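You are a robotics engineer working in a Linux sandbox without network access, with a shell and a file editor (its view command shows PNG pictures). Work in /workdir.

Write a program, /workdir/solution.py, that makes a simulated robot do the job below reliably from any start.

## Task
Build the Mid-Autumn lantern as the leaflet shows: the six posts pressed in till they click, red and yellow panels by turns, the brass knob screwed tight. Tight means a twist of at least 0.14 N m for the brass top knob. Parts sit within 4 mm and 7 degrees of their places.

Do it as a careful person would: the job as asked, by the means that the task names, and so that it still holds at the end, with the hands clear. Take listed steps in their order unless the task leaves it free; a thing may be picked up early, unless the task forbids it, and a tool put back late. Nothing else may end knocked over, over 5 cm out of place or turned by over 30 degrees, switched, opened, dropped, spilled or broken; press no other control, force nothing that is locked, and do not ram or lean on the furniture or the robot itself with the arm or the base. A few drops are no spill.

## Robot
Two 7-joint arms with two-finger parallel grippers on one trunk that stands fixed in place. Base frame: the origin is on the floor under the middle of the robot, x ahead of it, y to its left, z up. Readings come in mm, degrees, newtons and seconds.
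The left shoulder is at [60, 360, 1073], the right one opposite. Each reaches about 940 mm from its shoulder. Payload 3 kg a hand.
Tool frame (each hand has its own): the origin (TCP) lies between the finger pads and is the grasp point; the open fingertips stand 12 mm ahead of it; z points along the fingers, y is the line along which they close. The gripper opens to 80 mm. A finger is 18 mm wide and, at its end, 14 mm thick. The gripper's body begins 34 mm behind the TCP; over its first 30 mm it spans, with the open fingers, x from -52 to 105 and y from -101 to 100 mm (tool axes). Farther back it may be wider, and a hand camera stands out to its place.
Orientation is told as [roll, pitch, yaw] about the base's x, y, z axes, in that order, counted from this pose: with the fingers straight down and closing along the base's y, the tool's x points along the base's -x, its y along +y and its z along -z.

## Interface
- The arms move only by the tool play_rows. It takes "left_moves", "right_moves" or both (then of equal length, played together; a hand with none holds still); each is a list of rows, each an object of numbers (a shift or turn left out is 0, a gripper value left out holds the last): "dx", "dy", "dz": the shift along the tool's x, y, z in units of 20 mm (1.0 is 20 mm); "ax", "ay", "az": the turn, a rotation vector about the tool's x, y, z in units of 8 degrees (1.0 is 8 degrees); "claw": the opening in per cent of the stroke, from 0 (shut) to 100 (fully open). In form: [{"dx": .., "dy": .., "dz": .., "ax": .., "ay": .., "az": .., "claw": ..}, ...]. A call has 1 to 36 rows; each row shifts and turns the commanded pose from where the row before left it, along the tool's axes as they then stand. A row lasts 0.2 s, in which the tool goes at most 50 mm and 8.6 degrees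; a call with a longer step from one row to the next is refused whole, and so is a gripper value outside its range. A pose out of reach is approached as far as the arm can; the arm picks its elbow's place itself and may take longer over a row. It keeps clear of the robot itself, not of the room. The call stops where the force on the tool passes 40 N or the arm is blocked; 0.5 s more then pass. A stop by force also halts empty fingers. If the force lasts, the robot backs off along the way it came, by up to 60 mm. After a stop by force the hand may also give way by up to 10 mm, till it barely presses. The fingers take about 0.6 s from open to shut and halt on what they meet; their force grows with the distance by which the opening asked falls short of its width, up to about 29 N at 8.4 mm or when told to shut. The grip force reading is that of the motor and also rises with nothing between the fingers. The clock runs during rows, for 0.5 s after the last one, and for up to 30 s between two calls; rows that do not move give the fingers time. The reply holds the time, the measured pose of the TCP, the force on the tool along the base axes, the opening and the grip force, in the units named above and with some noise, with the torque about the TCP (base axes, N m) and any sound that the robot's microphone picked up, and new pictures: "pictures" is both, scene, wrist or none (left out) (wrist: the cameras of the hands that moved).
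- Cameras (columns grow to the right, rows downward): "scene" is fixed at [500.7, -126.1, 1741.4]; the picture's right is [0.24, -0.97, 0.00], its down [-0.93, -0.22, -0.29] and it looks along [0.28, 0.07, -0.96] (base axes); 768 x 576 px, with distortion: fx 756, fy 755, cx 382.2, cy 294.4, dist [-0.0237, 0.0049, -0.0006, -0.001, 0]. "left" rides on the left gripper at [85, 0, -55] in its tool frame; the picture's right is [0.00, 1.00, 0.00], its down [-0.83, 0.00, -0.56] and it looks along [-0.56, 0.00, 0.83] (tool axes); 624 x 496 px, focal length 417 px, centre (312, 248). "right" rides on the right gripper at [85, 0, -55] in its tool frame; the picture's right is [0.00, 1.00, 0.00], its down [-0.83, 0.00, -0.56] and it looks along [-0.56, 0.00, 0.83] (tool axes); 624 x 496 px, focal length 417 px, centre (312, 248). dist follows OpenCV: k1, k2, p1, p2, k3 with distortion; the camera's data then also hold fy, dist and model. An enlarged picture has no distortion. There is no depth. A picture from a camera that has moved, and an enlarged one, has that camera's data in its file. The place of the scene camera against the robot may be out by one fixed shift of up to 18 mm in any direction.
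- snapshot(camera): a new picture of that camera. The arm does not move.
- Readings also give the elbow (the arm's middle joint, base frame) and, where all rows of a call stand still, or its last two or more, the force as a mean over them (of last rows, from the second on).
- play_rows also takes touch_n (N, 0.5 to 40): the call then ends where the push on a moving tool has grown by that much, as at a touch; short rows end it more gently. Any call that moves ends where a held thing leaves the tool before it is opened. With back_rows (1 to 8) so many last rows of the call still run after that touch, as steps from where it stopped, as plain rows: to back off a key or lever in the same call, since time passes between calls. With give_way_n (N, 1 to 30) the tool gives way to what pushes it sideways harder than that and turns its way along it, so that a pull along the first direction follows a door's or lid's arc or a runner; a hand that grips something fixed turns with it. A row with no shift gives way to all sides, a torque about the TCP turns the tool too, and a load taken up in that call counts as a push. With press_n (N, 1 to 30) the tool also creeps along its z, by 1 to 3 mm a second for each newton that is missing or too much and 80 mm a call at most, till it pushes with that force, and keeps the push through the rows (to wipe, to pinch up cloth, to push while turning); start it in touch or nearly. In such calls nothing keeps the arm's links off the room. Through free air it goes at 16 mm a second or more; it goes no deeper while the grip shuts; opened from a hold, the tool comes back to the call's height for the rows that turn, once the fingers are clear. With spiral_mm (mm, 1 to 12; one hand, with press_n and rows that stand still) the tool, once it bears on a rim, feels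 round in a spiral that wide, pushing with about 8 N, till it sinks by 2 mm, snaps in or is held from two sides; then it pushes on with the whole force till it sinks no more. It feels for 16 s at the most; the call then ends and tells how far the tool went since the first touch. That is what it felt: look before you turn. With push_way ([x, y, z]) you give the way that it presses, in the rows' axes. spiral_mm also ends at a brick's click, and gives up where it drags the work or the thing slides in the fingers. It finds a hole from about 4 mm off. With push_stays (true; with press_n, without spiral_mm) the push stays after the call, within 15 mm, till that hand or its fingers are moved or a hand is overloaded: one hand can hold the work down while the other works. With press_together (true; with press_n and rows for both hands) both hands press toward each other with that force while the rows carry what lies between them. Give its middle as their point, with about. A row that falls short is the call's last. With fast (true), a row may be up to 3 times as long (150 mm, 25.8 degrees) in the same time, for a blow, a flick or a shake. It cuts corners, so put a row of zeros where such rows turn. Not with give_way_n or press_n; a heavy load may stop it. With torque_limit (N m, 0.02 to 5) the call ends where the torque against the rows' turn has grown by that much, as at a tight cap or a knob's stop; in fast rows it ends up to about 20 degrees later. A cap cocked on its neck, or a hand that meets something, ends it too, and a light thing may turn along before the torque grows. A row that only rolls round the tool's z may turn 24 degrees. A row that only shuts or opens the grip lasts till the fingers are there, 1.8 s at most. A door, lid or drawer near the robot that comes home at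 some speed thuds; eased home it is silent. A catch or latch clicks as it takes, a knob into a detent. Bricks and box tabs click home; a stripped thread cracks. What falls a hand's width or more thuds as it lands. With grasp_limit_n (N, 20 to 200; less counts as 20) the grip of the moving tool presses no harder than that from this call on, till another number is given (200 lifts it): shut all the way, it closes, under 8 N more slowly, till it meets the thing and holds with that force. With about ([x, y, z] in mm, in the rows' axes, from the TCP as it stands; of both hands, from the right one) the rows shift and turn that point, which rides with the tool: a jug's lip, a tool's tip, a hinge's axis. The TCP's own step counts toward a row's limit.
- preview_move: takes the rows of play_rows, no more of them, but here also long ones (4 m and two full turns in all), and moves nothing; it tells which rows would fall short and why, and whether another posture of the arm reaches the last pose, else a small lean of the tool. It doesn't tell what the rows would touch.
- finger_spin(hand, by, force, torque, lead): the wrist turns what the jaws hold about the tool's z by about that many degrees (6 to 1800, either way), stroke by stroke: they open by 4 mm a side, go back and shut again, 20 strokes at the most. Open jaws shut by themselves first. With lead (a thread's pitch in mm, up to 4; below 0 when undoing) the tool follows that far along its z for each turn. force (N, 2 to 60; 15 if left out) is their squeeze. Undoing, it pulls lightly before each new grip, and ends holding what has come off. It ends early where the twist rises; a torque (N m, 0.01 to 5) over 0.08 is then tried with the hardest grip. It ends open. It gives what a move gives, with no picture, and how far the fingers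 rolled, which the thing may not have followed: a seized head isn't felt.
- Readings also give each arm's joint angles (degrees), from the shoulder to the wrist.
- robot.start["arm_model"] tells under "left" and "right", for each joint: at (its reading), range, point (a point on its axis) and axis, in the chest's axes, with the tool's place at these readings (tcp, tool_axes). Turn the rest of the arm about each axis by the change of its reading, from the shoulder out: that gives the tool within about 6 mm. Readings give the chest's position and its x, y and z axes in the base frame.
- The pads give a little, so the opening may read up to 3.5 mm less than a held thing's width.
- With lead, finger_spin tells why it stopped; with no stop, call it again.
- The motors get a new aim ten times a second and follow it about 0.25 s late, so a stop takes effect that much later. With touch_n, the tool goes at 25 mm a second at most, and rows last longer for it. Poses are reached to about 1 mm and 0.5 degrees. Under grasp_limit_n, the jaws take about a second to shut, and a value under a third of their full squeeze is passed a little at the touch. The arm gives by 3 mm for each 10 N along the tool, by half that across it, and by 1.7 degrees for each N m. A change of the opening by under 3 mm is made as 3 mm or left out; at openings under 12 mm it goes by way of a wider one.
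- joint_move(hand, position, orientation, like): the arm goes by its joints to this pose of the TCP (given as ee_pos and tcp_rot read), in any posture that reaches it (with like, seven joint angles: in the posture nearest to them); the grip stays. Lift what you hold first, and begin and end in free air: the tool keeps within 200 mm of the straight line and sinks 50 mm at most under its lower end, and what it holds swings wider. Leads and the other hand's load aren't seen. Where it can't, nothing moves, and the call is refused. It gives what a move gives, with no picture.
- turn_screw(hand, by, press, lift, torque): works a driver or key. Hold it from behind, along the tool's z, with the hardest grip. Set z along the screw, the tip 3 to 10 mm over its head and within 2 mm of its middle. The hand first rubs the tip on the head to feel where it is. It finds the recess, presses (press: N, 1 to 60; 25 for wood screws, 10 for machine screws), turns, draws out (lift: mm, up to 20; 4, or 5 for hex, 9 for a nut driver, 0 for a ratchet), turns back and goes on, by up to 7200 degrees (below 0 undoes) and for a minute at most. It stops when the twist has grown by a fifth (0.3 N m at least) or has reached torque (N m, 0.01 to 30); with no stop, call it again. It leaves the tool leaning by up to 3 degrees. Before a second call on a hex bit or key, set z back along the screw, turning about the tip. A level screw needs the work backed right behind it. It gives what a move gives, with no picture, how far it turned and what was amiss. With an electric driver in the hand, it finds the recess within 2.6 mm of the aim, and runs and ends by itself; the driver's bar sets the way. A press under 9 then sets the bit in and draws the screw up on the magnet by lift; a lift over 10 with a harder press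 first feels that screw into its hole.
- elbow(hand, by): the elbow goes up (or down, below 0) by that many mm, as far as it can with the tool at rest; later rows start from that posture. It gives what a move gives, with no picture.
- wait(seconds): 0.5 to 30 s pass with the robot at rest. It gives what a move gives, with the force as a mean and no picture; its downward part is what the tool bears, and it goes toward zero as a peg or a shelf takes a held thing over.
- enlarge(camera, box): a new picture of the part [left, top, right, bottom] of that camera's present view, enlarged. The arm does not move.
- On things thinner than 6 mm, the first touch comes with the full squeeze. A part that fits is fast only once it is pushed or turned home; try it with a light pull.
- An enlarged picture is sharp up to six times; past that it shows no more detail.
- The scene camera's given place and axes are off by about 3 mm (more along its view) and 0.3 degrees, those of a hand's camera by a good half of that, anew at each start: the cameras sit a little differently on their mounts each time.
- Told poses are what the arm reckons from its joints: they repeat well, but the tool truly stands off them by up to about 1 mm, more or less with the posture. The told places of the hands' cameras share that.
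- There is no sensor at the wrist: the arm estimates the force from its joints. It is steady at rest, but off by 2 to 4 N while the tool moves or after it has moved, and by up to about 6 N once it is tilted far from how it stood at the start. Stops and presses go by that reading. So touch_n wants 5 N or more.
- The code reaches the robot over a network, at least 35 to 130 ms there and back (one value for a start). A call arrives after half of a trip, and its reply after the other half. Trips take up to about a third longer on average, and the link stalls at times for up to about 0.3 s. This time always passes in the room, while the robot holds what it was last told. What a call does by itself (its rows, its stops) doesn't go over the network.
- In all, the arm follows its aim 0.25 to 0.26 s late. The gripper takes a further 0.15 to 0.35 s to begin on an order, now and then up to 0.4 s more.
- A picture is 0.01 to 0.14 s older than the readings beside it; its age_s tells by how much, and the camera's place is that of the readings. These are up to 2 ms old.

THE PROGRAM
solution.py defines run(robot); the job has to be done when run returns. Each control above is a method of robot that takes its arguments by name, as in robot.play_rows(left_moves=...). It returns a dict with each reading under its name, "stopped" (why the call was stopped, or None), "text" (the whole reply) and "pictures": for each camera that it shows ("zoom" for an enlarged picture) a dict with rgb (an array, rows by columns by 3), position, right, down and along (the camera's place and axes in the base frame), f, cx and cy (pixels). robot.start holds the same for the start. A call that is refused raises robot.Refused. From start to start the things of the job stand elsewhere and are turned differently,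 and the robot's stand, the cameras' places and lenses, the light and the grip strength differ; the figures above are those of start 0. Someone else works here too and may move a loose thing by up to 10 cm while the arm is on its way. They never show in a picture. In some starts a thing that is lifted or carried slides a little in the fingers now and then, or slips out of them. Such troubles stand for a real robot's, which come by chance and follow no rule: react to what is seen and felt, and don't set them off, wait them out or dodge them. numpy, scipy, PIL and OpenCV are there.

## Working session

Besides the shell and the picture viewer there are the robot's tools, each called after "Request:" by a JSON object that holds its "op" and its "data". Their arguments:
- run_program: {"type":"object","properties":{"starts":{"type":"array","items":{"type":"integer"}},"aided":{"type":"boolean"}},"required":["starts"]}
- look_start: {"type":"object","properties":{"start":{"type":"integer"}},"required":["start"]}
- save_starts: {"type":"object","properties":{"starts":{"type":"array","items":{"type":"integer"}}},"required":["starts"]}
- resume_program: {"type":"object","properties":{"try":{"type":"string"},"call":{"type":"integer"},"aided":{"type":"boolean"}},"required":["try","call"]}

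Start 0 reads:
time: 0.0
left_ee_pos: [585.2, 182.7, 988.2]
left_tcp_rot: [0.0, 0.0, 0.0]
left_wrist_force: [0.0, 0.0, 0.0]
left_wrist_torque: [0.0, 0.0, 0.0]
left_gripper_width: 79.9
left_gripper_force: 0.0
left_joint angles: [11.9, 6.6, 6.9, 123.2, -1.0, 50.3, 19.4]
left_elbow: [172.9, 326.0, 1376.9]
right_ee_pos: [507.0, -311.5, 1057.6]
right_tcp_rot: [0.0, 0.0, 0.0]
right_wrist_force: [0.0, 0.0, 0.0]
right_wrist_torque: [0.0, 0.0, 0.0]
right_gripper_width: 79.9
right_gripper_force: 0.0
right_joint angles: [1.2, -16.0, 4.8, 138.1, 1.6, 57.8, 5.0]
right_elbow: [52.0, -353.1, 1399.0]
chest position: [-0.0, 0.2, 1073.1]
chest axes: [[1.0, 0.0, 0.0], [0.0, 1.0, 0.0], [0.0, 0.0, 1.0]]
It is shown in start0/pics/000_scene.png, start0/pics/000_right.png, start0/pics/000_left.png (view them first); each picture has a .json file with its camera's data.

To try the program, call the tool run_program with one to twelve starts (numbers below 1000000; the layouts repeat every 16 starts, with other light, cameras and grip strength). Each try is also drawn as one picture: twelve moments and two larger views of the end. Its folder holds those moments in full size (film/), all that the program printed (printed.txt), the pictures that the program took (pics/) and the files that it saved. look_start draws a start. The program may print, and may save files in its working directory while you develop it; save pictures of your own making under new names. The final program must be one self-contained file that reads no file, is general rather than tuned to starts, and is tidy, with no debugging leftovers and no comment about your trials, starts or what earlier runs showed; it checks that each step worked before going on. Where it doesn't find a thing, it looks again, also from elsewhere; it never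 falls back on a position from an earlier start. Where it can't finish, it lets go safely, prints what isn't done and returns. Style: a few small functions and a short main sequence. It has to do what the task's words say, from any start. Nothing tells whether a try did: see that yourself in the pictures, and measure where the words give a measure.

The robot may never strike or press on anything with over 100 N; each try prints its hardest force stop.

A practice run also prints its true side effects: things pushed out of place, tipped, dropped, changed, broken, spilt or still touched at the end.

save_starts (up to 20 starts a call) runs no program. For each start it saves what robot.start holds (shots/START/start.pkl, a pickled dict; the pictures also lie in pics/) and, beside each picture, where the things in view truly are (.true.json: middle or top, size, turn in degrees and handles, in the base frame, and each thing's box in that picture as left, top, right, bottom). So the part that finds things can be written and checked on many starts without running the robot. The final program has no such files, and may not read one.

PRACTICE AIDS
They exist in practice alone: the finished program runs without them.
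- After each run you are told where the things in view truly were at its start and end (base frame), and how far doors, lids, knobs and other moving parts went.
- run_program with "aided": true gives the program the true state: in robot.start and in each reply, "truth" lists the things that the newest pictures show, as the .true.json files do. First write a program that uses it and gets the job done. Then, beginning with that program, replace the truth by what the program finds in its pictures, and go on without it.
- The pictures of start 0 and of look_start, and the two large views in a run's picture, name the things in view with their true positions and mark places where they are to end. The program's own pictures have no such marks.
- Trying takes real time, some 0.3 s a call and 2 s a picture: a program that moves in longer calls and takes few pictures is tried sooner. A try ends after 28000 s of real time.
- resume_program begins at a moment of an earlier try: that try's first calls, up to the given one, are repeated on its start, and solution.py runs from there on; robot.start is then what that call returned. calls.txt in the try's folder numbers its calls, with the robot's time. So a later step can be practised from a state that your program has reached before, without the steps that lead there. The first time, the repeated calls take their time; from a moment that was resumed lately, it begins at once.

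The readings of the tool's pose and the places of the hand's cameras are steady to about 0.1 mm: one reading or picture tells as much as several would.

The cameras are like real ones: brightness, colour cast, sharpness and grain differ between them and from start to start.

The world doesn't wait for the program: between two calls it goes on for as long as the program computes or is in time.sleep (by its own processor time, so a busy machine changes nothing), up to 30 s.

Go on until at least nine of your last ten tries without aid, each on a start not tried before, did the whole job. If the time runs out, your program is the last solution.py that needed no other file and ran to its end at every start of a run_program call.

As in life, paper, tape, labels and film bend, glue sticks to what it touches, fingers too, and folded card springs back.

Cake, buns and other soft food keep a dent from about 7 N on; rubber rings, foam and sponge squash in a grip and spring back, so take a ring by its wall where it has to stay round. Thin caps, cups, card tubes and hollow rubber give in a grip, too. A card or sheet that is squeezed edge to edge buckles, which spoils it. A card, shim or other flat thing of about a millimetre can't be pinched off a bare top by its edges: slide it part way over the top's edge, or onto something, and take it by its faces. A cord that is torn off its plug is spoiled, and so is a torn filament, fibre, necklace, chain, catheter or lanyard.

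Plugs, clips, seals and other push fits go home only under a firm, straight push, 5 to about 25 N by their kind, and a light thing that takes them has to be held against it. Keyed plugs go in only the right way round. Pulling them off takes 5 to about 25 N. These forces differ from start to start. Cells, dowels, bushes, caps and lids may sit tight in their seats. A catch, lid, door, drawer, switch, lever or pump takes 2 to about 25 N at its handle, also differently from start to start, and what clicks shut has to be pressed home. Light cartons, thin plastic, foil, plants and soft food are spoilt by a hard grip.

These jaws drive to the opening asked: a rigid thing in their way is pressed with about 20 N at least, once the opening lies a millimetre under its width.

```bash
cd /workdir; ls -laR . | head -50; cat start0/pics/*.json; nproc; free -g; python3 -V
```

```text
.:
total 16
drwxr-xr-x  4 agent agent 4096 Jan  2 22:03 .
drwxr-xr-x 22 root  root  4096 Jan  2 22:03 ..
drwxr-xr-x  2 agent agent 4096 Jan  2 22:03 pics
drwxr-xr-x  3 agent agent 4096 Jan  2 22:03 start0

./pics:
total 8
drwxr-xr-x 2 agent agent 4096 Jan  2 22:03 .
drwxr-xr-x 4 agent agent 4096 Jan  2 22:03 ..

./start0:
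total 12
drwxr-xr-x 3 agent agent 4096 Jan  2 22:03 .
drwxr-xr-x 4 agent agent 4096 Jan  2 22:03 ..
drwxr-xr-x 2 agent agent 4096 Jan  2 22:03 pics

./start0/pics:
total 1588
drwxr-xr-x 2 agent agent   4096 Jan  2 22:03 .
drwxr-xr-x 3 agent agent   4096 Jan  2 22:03 ..
-rw-r--r-- 1 agent agent    195 Jan  1  1970 000_left.json
-rw-r--r-- 1 agent agent 356907 Jan  1  1970 000_left.png
-rw-r--r-- 1 agent agent    196 Jan  1  1970 000_right.json
-rw-r--r-- 1 agent agent 479364 Jan  1  1970 000_right.png
-rw-r--r-- 1 agent agent    275 Jan  1  1970 000_scene.json
-rw-r--r-- 1 agent agent 760373 Jan  1  1970 000_scene.png
{"position": [500.7, 182.4, 1043.0], "right": [0.0004, 1.0, -0.0003], "down": [0.8268, -0.0002, 0.5625], "along": [0.5625, -0.0005, -0.8268], "f": 416.7, "cx": 312.0, "cy": 248.0, "age_s": 0.092}{"position": [422.0, -312.0, 1112.1], "right": [0.0004, 1.0, -0.0005], "down": [0.8266, -0.0001, 0.5629], "along": [0.5629, -0.0006, -0.8266], "f": 416.7, "cx": 312.0, "cy": 248.0, "age_s": 0.066}{"position": [500.7, -126.1, 1741.4], "right": [0.2351, -0.972, 0.0], "down": [-0.9297, -0.2249, -0.2915], "along": [0.2834, 0.0685, -0.9566], "f": 756.0, "cx": 382.2, "cy": 294.4, "fy": 755.0, "dist": [-0.0237, 0.0049, -0.0006, -0.001, 0], "model": "radial", "age_s": 0.073}2
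               total        used        free      shared  buff/cache   available
Mem:               3           0           3           0           0           3
Swap:              0           0           0
Python 3.13.15
```

View /workdir/start0/pics/000_scene.png

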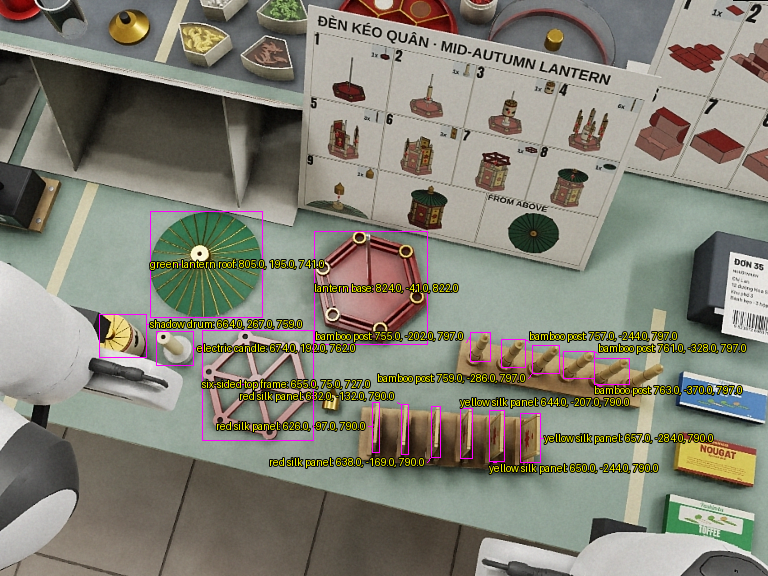

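View /workdir/start0/pics/000_right.png

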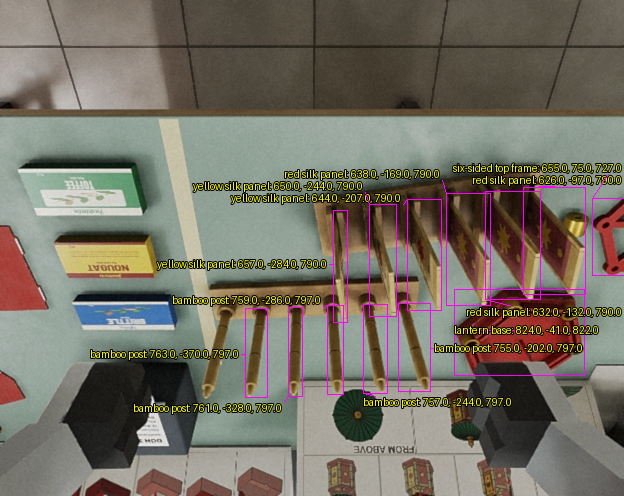

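View /workdir/start0/pics/000_left.png

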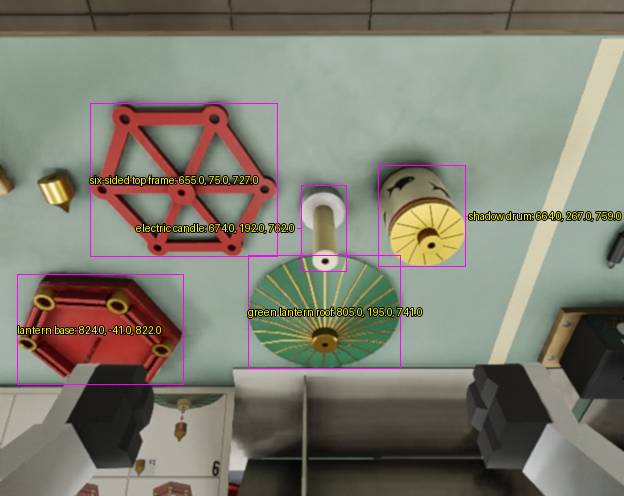

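Request:
{"op": "save_starts", "data": {"starts": [0,1,2,3,4,5,6,7,8,9,10,11,12,13,14,15]}}

```text
shots/0: start.pkl, pics/000_scene.true.json, pics/000_right.true.json, pics/000_left.true.json
shots/1: start.pkl, pics/000_scene.true.json, pics/000_right.true.json, pics/000_left.true.json
shots/2: start.pkl, pics/000_scene.true.json, pics/000_right.true.json, pics/000_left.true.json
shots/3: start.pkl, pics/000_scene.true.json, pics/000_right.true.json, pics/000_left.true.json
shots/4: start.pkl, pics/000_scene.true.json, pics/000_right.true.json, pics/000_left.true.json
shots/5: start.pkl, pics/000_scene.true.json, pics/000_right.true.json, pics/000_left.true.json
shots/6: start.pkl, pics/000_scene.true.json, pics/000_right.true.json, pics/000_left.true.json
shots/7: start.pkl, pics/000_scene.true.json, pics/000_right.true.json, pics/000_left.true.json
shots/8: start.pkl, pics/000_scene.true.json, pics/000_right.true.json, pics/000_left.true.json
shots/9: start.pkl, pics/000_scene.true.json, pics/000_right.true.json, pics/000_left.true.json
shots/10: start.pkl, pics/000_scene.true.json, pics/000_right.true.json, pics/000_left.true.json
shots/11: start.pkl, pics/000_scene.true.json, pics/000_right.true.json, pics/000_left.true.json
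shots/12: start.pkl, pics/000_scene.true.json, pics/000_right.true.json, pics/000_left.true.json
shots/13: start.pkl, pics/000_scene.true.json, pics/000_right.true.json, pics/000_left.true.json
shots/14: start.pkl, pics/000_scene.true.json, pics/000_right.true.json, pics/000_left.true.json
shots/15: start.pkl, pics/000_scene.true.json, pics/000_right.true.json, pics/000_left.true.json
```

```bash
cd /workdir; cat > solution.py <<'EOF'
import numpy as np, pickle
from PIL import Image
def run(robot):
    print(robot.start.keys())
    print(robot.start['text'])
    print(robot.start.get('truth'))
    for i,b in enumerate([[295,0,665,280],[300,25,470,150],[460,50,640,180],[295,90,470,230],[440,130,620,270],[305,220,440,345],[450,310,680,410],[350,390,560,490],[90,200,350,450]]):
        r=robot.enlarge(camera='scene',box=b)
        z=r['pictures']['zoom']
        print({k:(v if k!='rgb' else v.shape) for k,v in z.items()})
        Image.fromarray(z['rgb']).save(f'z{i}.png')
    print(r['text'])
EOF
```

```text
(no output)
```

Request:
{"op": "run_program", "data": {"starts": [0], "aided": true}}

```text
start 0: the program ran to its end; ended at 3 s after 9 calls; force stops 0; side effects: none; picture: runs/002_start0/film.png
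truly, at the start (base frame, mm): lantern base middle [824.0, -41.0, 822.0], turned -94.0 degrees; red silk panel middle [626.0, -97.0, 790.0], turned 9.0 degrees; yellow silk panel middle [644.0, -207.0, 790.0], turned 9.0 degrees; red silk panel middle [632.0, -132.0, 790.0], turned 9.0 degrees; shadow drum middle [664.0, 267.0, 759.0], turned 13.0 degrees; yellow silk panel middle [650.0, -244.0, 790.0], turned 9.0 degrees; red silk panel middle [638.0, -169.0, 790.0], turned 9.0 degrees; yellow silk panel middle [657.0, -284.0, 790.0], turned 9.0 degrees; green lantern roof middle [805.0, 195.0, 741.0], turned -90.0 degrees; electric candle middle [674.0, 192.0, 762.0], turned 8.0 degrees; six-sided top frame middle [655.0, 75.0, 727.0], turned -90.0 degrees; bamboo post middle [755.0, -202.0, 797.0], turned 3.0 degrees; bamboo post middle [757.0, -244.0, 797.0], turned 3.0 degrees; bamboo post middle [759.0, -286.0, 797.0], turned 3.0 degrees; bamboo post middle [761.0, -328.0, 797.0], turned 3.0 degrees; bamboo post middle [763.0, -370.0, 797.0], turned 3.0 degrees
truly, at the end (base frame, mm): lantern base middle [824.0, -41.0, 822.0], turned -94.0 degrees; red silk panel middle [626.0, -97.0, 790.0], turned 9.0 degrees; yellow silk panel middle [644.0, -207.0, 790.0], turned 9.0 degrees; red silk panel middle [632.0, -132.0, 790.0], turned 9.0 degrees; shadow drum middle [664.0, 267.0, 759.0], turned 13.0 degrees; yellow silk panel middle [650.0, -244.0, 790.0], turned 9.0 degrees; red silk panel middle [638.0, -169.0, 790.0], turned 9.0 degrees; yellow silk panel middle [657.0, -284.0, 790.0], turned 9.0 degrees; green lantern roof middle [805.0, 195.0, 741.0], turned -90.0 degrees; electric candle middle [674.0, 192.0, 762.0], turned 8.0 degrees; six-sided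 top frame middle [655.0, 75.0, 727.0], turned -90.0 degrees; bamboo post middle [755.0, -202.0, 797.0], turned 3.0 degrees; bamboo post middle [757.0, -244.0, 797.0], turned 3.0 degrees; bamboo post middle [759.0, -286.0, 797.0], turned 3.0 degrees; bamboo post middle [761.0, -328.0, 797.0], turned 3.0 degrees; bamboo post middle [763.0, -370.0, 797.0], turned 3.0 degrees
e': 'bamboo post', 'centre': [763.0, -370.0, 797.0], 'size': [12.0, 12.0, 131.0], 'yaw': 3.0, 'tilt': 0, 'foot_top_z': [732.0, 863.0]}]
{'position': array([ 500.7, -126.1, 1741.4]), 'right': array([ 0.2351, -0.972 ,  0.    ]), 'down': array([-0.9297, -0.2249, -0.2915]), 'along': array([ 0.2834,  0.0685, -0.9566]), 'f': 1542.9, 'cx': 182.2, 'cy': 605.4, 'age_s': 0.063, 'rgb': (576, 768, 3)}
{'position': array([ 500.7, -126.1, 1741.4]), 'right': array([ 0.2351, -0.972 ,  0.    ]), 'down': array([-0.9297, -0.2249, -0.2915]), 'along': array([ 0.2834,  0.0685, -0.9566]), 'f': 3406.1, 'cx': 370.7, 'cy': 1223.1, 'age_s': 0.073, 'rgb': (576, 768, 3)}
{'position': array([ 500.7, -126.1, 1741.4]), 'right': array([ 0.2351, -0.972 ,  0.    ]), 'down': array([-0.9297, -0.2249, -0.2915]), 'along': array([ 0.2834,  0.0685, -0.9566]), 'f': 3200.0, 'cx': -329.9, 'cy': 1051.0, 'age_s': 0.079, 'rgb': (576, 768, 3)}
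{'position': array([ 500.7, -126.1, 1741.4]), 'right': array([ 0.2351, -0.972 ,  0.    ]), 'down': array([-0.9297, -0.2249, -0.2915]), 'along': array([ 0.2834,  0.0685, -0.9566]), 'f': 3097.6, 'cx': 382.4, 'cy': 840.1, 'age_s': 0.066, 'rgb': (576, 768, 3)}
{'position': array([ 500.7, -126.1, 1741.4]), 'right': array([ 0.2351, -0.972 ,  0.    ]), 'down': array([-0.9297, -0.2249, -0.2915]), 'along': array([ 0.2834,  0.0685, -0.9566]), 'f': 3093.9, 'cx': -223.0, 'cy': 675.9, 'age_s': 0.069, 'rgb': (576, 768, 3)}
{'position': array([ 500.7, -126.1, 1741.4]), 'right': array([ 0.2351, -0.972 ,  0.    ]), 'down': array([-0.9297, -0.2249, -0.2915]), 'along': array([ 0.2834,  0.0685, -0.9566]), 'f': 3477.4, 'cx': 428.3, 'cy': 342.8, 'age_s': 0.072, 'rgb': (576, 768, 3)}
{'position': array([ 500.7, -126.1, 1741.4]), 'right': array([ 0.2351, -0.972 ,  0.    ]), 'down': array([-0.9297, -0.2249, -0.2915]), 'along': array([ 0.2834,  0.0685, -0.9566]), 'f': 2506.6, 'cx': -225.1, 'cy': 69.1, 'age_s': 0.068, 'rgb': (576, 768, 3)}
{'position': array([ 500.7, -126.1, 1741.4]), 'right': array([ 0.2351, -0.972 ,  0.    ]), 'down': array([-0.9297, -0.2249, -0.2915]), 'along': array([ 0.2834,  0.0685, -0.9566]), 'f': 2755.0, 'cx': 117.3, 'cy': -244.8, 'age_s': 0.091, 'rgb': (576, 768, 3)}
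{'position': array([ 500.7, -126.1, 1741.4]), 'right': array([ 0.2351, -0.972 ,  0.    ]), 'down': array([-0.9297, -0.2249, -0.2915]), 'along': array([ 0.2834,  0.0685, -0.9566]), 'f': 1733.5, 'cx': 757.0, 'cy': 217.0, 'age_s': 0.067, 'rgb': (576, 768, 3)}
2.29 times; it has an f, cx and cy of its own
```

```bash
cd /workdir; ls -R runs | head -40; head -c 6000 runs/002_start0/printed.txt; echo; cat shots/0/pics/000_scene.true.json; ls shots/0/pics
```

```text
runs:
002_start0

runs/002_start0:
calls.txt
film
film.png
pics
printed.txt
solution.py
z0.png
z1.png
z2.png
z3.png
z4.png
z5.png
z6.png
z7.png
z8.png

runs/002_start0/film:
00_0s.png
01_0s.png
02_0s.png
03_0s.png
04_0s.png
05_0s.png
06_3s.png
07_3s.png
08_3s.png
09_3s.png
10_3s.png
11_3s.png

runs/002_start0/pics:
000_left.json
000_left.png
000_right.json
000_right.png
000_scene.json
dict_keys(['stopped', 'text', 'time', 'left_ee_pos', 'left_tcp_rot', 'left_wrist_force', 'left_wrist_torque', 'left_gripper_width', 'left_gripper_force', 'left_joint angles', 'left_elbow', 'right_ee_pos', 'right_tcp_rot', 'right_wrist_force', 'right_wrist_torque', 'right_gripper_width', 'right_gripper_force', 'right_joint angles', 'right_elbow', 'chest position', 'chest axes', 'truth', 'pictures', 'arm_model'])
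time: 0.0
left_ee_pos: [585.2, 182.7, 988.2]
left_tcp_rot: [0.0, 0.0, 0.0]
left_wrist_force: [0.0, 0.0, 0.0]
left_wrist_torque: [0.0, 0.0, 0.0]
left_gripper_width: 79.9
left_gripper_force: 0.0
left_joint angles: [11.9, 6.6, 6.9, 123.2, -1.0, 50.3, 19.4]
left_elbow: [172.9, 326.0, 1376.9]
right_ee_pos: [507.0, -311.5, 1057.6]
right_tcp_rot: [0.0, 0.0, 0.0]
right_wrist_force: [0.0, 0.0, 0.0]
right_wrist_torque: [0.0, 0.0, 0.0]
right_gripper_width: 79.9
right_gripper_force: 0.0
right_joint angles: [1.2, -16.0, 4.8, 138.1, 1.6, 57.8, 5.0]
right_elbow: [52.0, -353.1, 1399.0]
chest position: [-0.0, 0.2, 1073.1]
chest axes: [[1.0, 0.0, 0.0], [0.0, 1.0, 0.0], [0.0, 0.0, 1.0]]
[{'name': 'lantern base', 'centre': [824.0, -41.0, 822.0], 'size': [166.0, 144.0, 204.0], 'yaw': -94.0, 'tilt': 0, 'foot_top_z': [720.0, 924.0]}, {'name': 'red silk panel', 'centre': [626.0, -97.0, 790.0], 'size': [48.0, 4.0, 116.0], 'yaw': 9.0, 'tilt': 1, 'foot_top_z': [732.0, 848.0]}, {'name': 'yellow silk panel', 'centre': [644.0, -207.0, 790.0], 'size': [48.0, 4.0, 116.0], 'yaw': 9.0, 'tilt': 1, 'foot_top_z': [732.0, 848.0]}, {'name': 'red silk panel', 'centre': [632.0, -132.0, 790.0], 'size': [48.0, 4.0, 116.0], 'yaw': 9.0, 'tilt': 1, 'foot_top_z': [732.0, 848.0]}, {'name': 'shadow drum', 'centre': [664.0, 267.0, 759.0], 'size': [54.0, 54.0, 79.0], 'yaw': 13.0, 'tilt': 0, 'foot_top_z': [720.0, 799.0]}, {'name': 'yellow silk panel', 'centre': [650.0, -244.0, 790.0], 'size': [48.0, 4.0, 116.0], 'yaw': 9.0, 'tilt': 1, 'foot_top_z': [732.0, 848.0]}, {'name': 'red silk panel', 'centre': [638.0, -169.0, 790.0], 'size': [48.0, 4.0, 116.0], 'yaw': 9.0, 'tilt': 1, 'foot_top_z': [732.0, 848.0]}, {'name': 'yellow silk panel', 'centre': [657.0, -284.0, 790.0], 'size': [48.0, 4.0, 116.0], 'yaw': 9.0, 'tilt': 1, 'foot_top_z':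 [732.0, 848.0]}, {'name': 'green lantern roof', 'centre': [805.0, 195.0, 741.0], 'size': [158.0, 158.0, 42.0], 'yaw': -90.0, 'tilt': 0, 'foot_top_z': [720.0, 762.0]}, {'name': 'electric candle', 'centre': [674.0, 192.0, 762.0], 'size': [38.0, 38.0, 84.0], 'yaw': 8.0, 'tilt': 0, 'foot_top_z': [720.0, 804.0]}, {'name': 'six-sided top frame', 'centre': [655.0, 75.0, 727.0], 'size': [155.0, 134.0, 14.0], 'yaw': -90.0, 'tilt': 0, 'foot_top_z': [720.0, 734.0]}, {'name': 'bamboo post', 'centre': [755.0, -202.0, 797.0], 'size': [12.0, 12.0, 131.0], 'yaw': 3.0, 'tilt': 0, 'foot_top_z': [732.0, 863.0]}, {'name': 'bamboo post', 'centre': [757.0, -244.0, 797.0], 'size': [12.0, 12.0, 131.0], 'yaw': 3.0, 'tilt': 0, 'foot_top_z': [732.0, 863.0]}, {'name': 'bamboo post', 'centre': [759.0, -286.0, 797.0], 'size': [12.0, 12.0, 131.0], 'yaw': 3.0, 'tilt': 0, 'foot_top_z': [732.0, 863.0]}, {'name': 'bamboo post', 'centre': [761.0, -328.0, 797.0], 'size': [12.0, 12.0, 131.0], 'yaw': 3.0, 'tilt': 0, 'foot_top_z': [732.0, 863.0]}, {'name': 'bamboo post', 'centre': [763.0, -370.0, 797.0], 'size': [12.0, 12.0, 131.0], 'yaw': 3.0, 'tilt': 0, 'foot_top_z': [732.0, 863.0]}]
{'position': array([ 500.7, -126.1, 1741.4]), 'right': array([ 0.2351, -0.972 ,  0.    ]), 'down': array([-0.9297, -0.2249, -0.2915]), 'along': array([ 0.2834,  0.0685, -0.9566]), 'f': 1542.9, 'cx': 182.2, 'cy': 605.4, 'age_s': 0.063, 'rgb': (576, 768, 3)}
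{'position': array([ 500.7, -126.1, 1741.4]), 'right': array([ 0.2351, -0.972 ,  0.    ]), 'down': array([-0.9297, -0.2249, -0.2915]), 'along': array([ 0.2834,  0.0685, -0.9566]), 'f': 3406.1, 'cx': 370.7, 'cy': 1223.1, 'age_s': 0.073, 'rgb': (576, 768, 3)}
{'position': array([ 500.7, -126.1, 1741.4]), 'right': array([ 0.2351, -0.972 ,  0.    ]), 'down': array([-0.9297, -0.2249, -0.2915]), 'along': array([ 0.2834,  0.0685, -0.9566]), 'f': 3200.0, 'cx': -329.9, 'cy': 1051.0, 'age_s': 0.079, 'rgb': (576, 768, 3)}
{'position': array([ 500.7, -126.1, 1741.4]), 'right': array([ 0.2351, -0.972 ,  0.    ]), 'down': array([-0.9297, -0.2249, -0.2915]), 'along': array([ 0.2834,  0.0685, -0.9566]), 'f': 3097.6, 'cx': 382.4, 'cy': 840.1, 'age_s': 0.066, 'rgb': (576, 768, 3)}
{'position': array([ 500.7, -126.1, 1741.4]), 'right': array([ 0.2351, -0.972 ,  0.    ]), 'down': array([-0.9297, -0.2249, -0.2915]), 'along': array([ 0.2834,  0.0685, -0.9566]), 'f': 3093.9, 'cx': -223.0, 'cy': 675.9, 'age_s': 0.069, 'rgb': (576, 768, 3)}
{'position': array([ 500.7, -126.1, 1741.4]), 'right': array([ 0.2351, -0.972 ,  0.    ]), 'down': array([-0.9297, -0.2249, -0.2915]), 'along': array([ 0.2834,  0.0685, -0.9566]), 'f': 3477.4, 'cx': 428.3, 'cy': 342.8, 'age_s': 0.072, 'rgb': (576, 768, 3)}
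{'position': array([ 500.7, -126.1, 1741.4]), 'right': array([ 0.2351, -0.972 ,  0.    ]), 'down': array([-0.9297, -0.2249, -0.2915]), 'along': array([ 0.2834,  0.0685, -0.9566]), 'f': 2506.6, 'cx': -225.1, 'cy': 69.1, 'age_s': 0.068, 'rgb': (576, 768, 3)}
{'position': array([ 500.7, -126.1, 1741.4]), 'right': array([ 0.2351, -0.972 ,  0.    ]), 'down': array([-0.9297, -0.2249, -0.2915]), 'along': array([ 0.2834,  0.0685, -0.9566]), 'f': 2755.0, 'cx': 117.3, 'cy': -244.8, 'age_s': 0.091, 'rgb': (576, 768, 3)}
{'position': array([ 500.7, -126.1, 1741.4]), 'right': array([ 0.2351, -0.972 ,  0.    ]), 'down': array([-0.9297, -0.2249, -0.2915]), 'along': array([ 0.2834,  0.0685, -0.9566]), 'f': 1733.5, 'cx': 757.0, 'cy': 217.0, 'age_s': 0.067, 'rgb': (576, 768, 3)}
2.29 times; it has an f, cx and cy of its own

{"time_s": 0.0, "things": [{"name": "lantern base", "centre": [824.0, -41.0, 822.0], "size": [166.0, 144.0, 204.0], "yaw": -94.0, "tilt": 0, "foot_top_z": [720.0, 924.0], "box": [314, 231, 427, 344]}, {"name": "red silk panel", "centre": [626.0, -97.0, 790.0], "size": [48.0, 4.0, 116.0], "yaw": 9.0, "tilt": 1, "foot_top_z": [732.0, 848.0], "box": [372, 402, 379, 452]}, {"name": "yellow silk panel", "centre": [644.0, -207.0, 790.0], "size": [48.0, 4.0, 116.0], "yaw": 9.0, "tilt": 1, "foot_top_z": [732.0, 848.0], "box": [460, 408, 472, 458]}, {"name": "red silk panel", "centre": [632.0, -132.0, 790.0], "size": [48.0, 4.0, 116.0], "yaw": 9.0, "tilt": 1, "foot_top_z": [732.0, 848.0], "box": [401, 404, 408, 454]}, {"name": "shadow drum", "centre": [664.0, 267.0, 759.0], "size": [54.0, 54.0, 79.0], "yaw": 13.0, "tilt": 0, "foot_top_z": [720.0, 799.0], "box": [99, 314, 146, 357]}, {"name": "yellow silk panel", "centre": [650.0, -244.0, 790.0], "size": [48.0, 4.0, 116.0], "yaw":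 9.0, "tilt": 1, "foot_top_z": [732.0, 848.0], "box": [489, 410, 504, 461]}, {"name": "red silk panel", "centre": [638.0, -169.0, 790.0], "size": [48.0, 4.0, 116.0], "yaw": 9.0, "tilt": 1, "foot_top_z": [732.0, 848.0], "box": [431, 406, 440, 457]}, {"name": "yellow silk panel", "centre": [657.0, -284.0, 790.0], "size": [48.0, 4.0, 116.0], "yaw": 9.0, "tilt": 1, "foot_top_z": [732.0, 848.0], "box": [520, 413, 540, 462]}, {"name": "green lantern roof", "centre": [805.0, 195.0, 741.0], "size": [158.0, 158.0, 42.0], "yaw": -90.0, "tilt": 0, "foot_top_z": [720.0, 762.0], "box": [150, 211, 262, 317]}, {"name": "electric candle", "centre": [674.0, 192.0, 762.0], "size": [38.0, 38.0, 84.0], "yaw": 8.0, "tilt": 0, "foot_top_z": [720.0, 804.0], "box": [156, 331, 193, 365]}, {"name": "six-sided top frame", "centre": [655.0, 75.0, 727.0], "size": [155.0, 134.0, 14.0], "yaw": -90.0, "tilt": 0, "foot_top_z": [720.0, 734.0], "box": [202, 330, 313, 440]}, {"name": "bamboo post", "centre": [755.0, -202.0, 797.0], "size": [12.0, 12.0, 131.0], "yaw": 3.0, "tilt": 0, "foot_top_z": [732.0, 863.0], "box": [470, 332, 490, 361]}, {"name": "bamboo post", "centre": [757.0, -244.0, 797.0], "size": [12.0, 12.0, 131.0], "yaw": 3.0, "tilt": 0, "foot_top_z": [732.0, 863.0], "box": [501, 339, 525, 367]}, {"name": "bamboo post", "centre": [759.0, -286.0, 797.0], "size": [12.0, 12.0, 131.0], "yaw": 3.0, "tilt": 0, "foot_top_z": [732.0, 863.0], "box": [532, 345, 559, 373]}, {"name": "bamboo post", "centre": [761.0, -328.0, 797.0], "size": [12.0, 12.0, 131.0], "yaw": 3.0, "tilt": 0, "foot_top_z": [732.0, 863.0], "box": [563, 351, 594, 378]}, {"name": "bamboo post", "centre": [763.0, -370.0, 797.0], "size": [12.0, 12.0, 131.0], "yaw": 3.0, "tilt": 0, "foot_top_z": [732.0, 863.0], "box": [594, 358, 629, 384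]}]}000_left.json
000_left.png
000_left.true.json
000_right.json
000_right.png
000_right.true.json
000_scene.json
000_scene.png
000_scene.true.json
```

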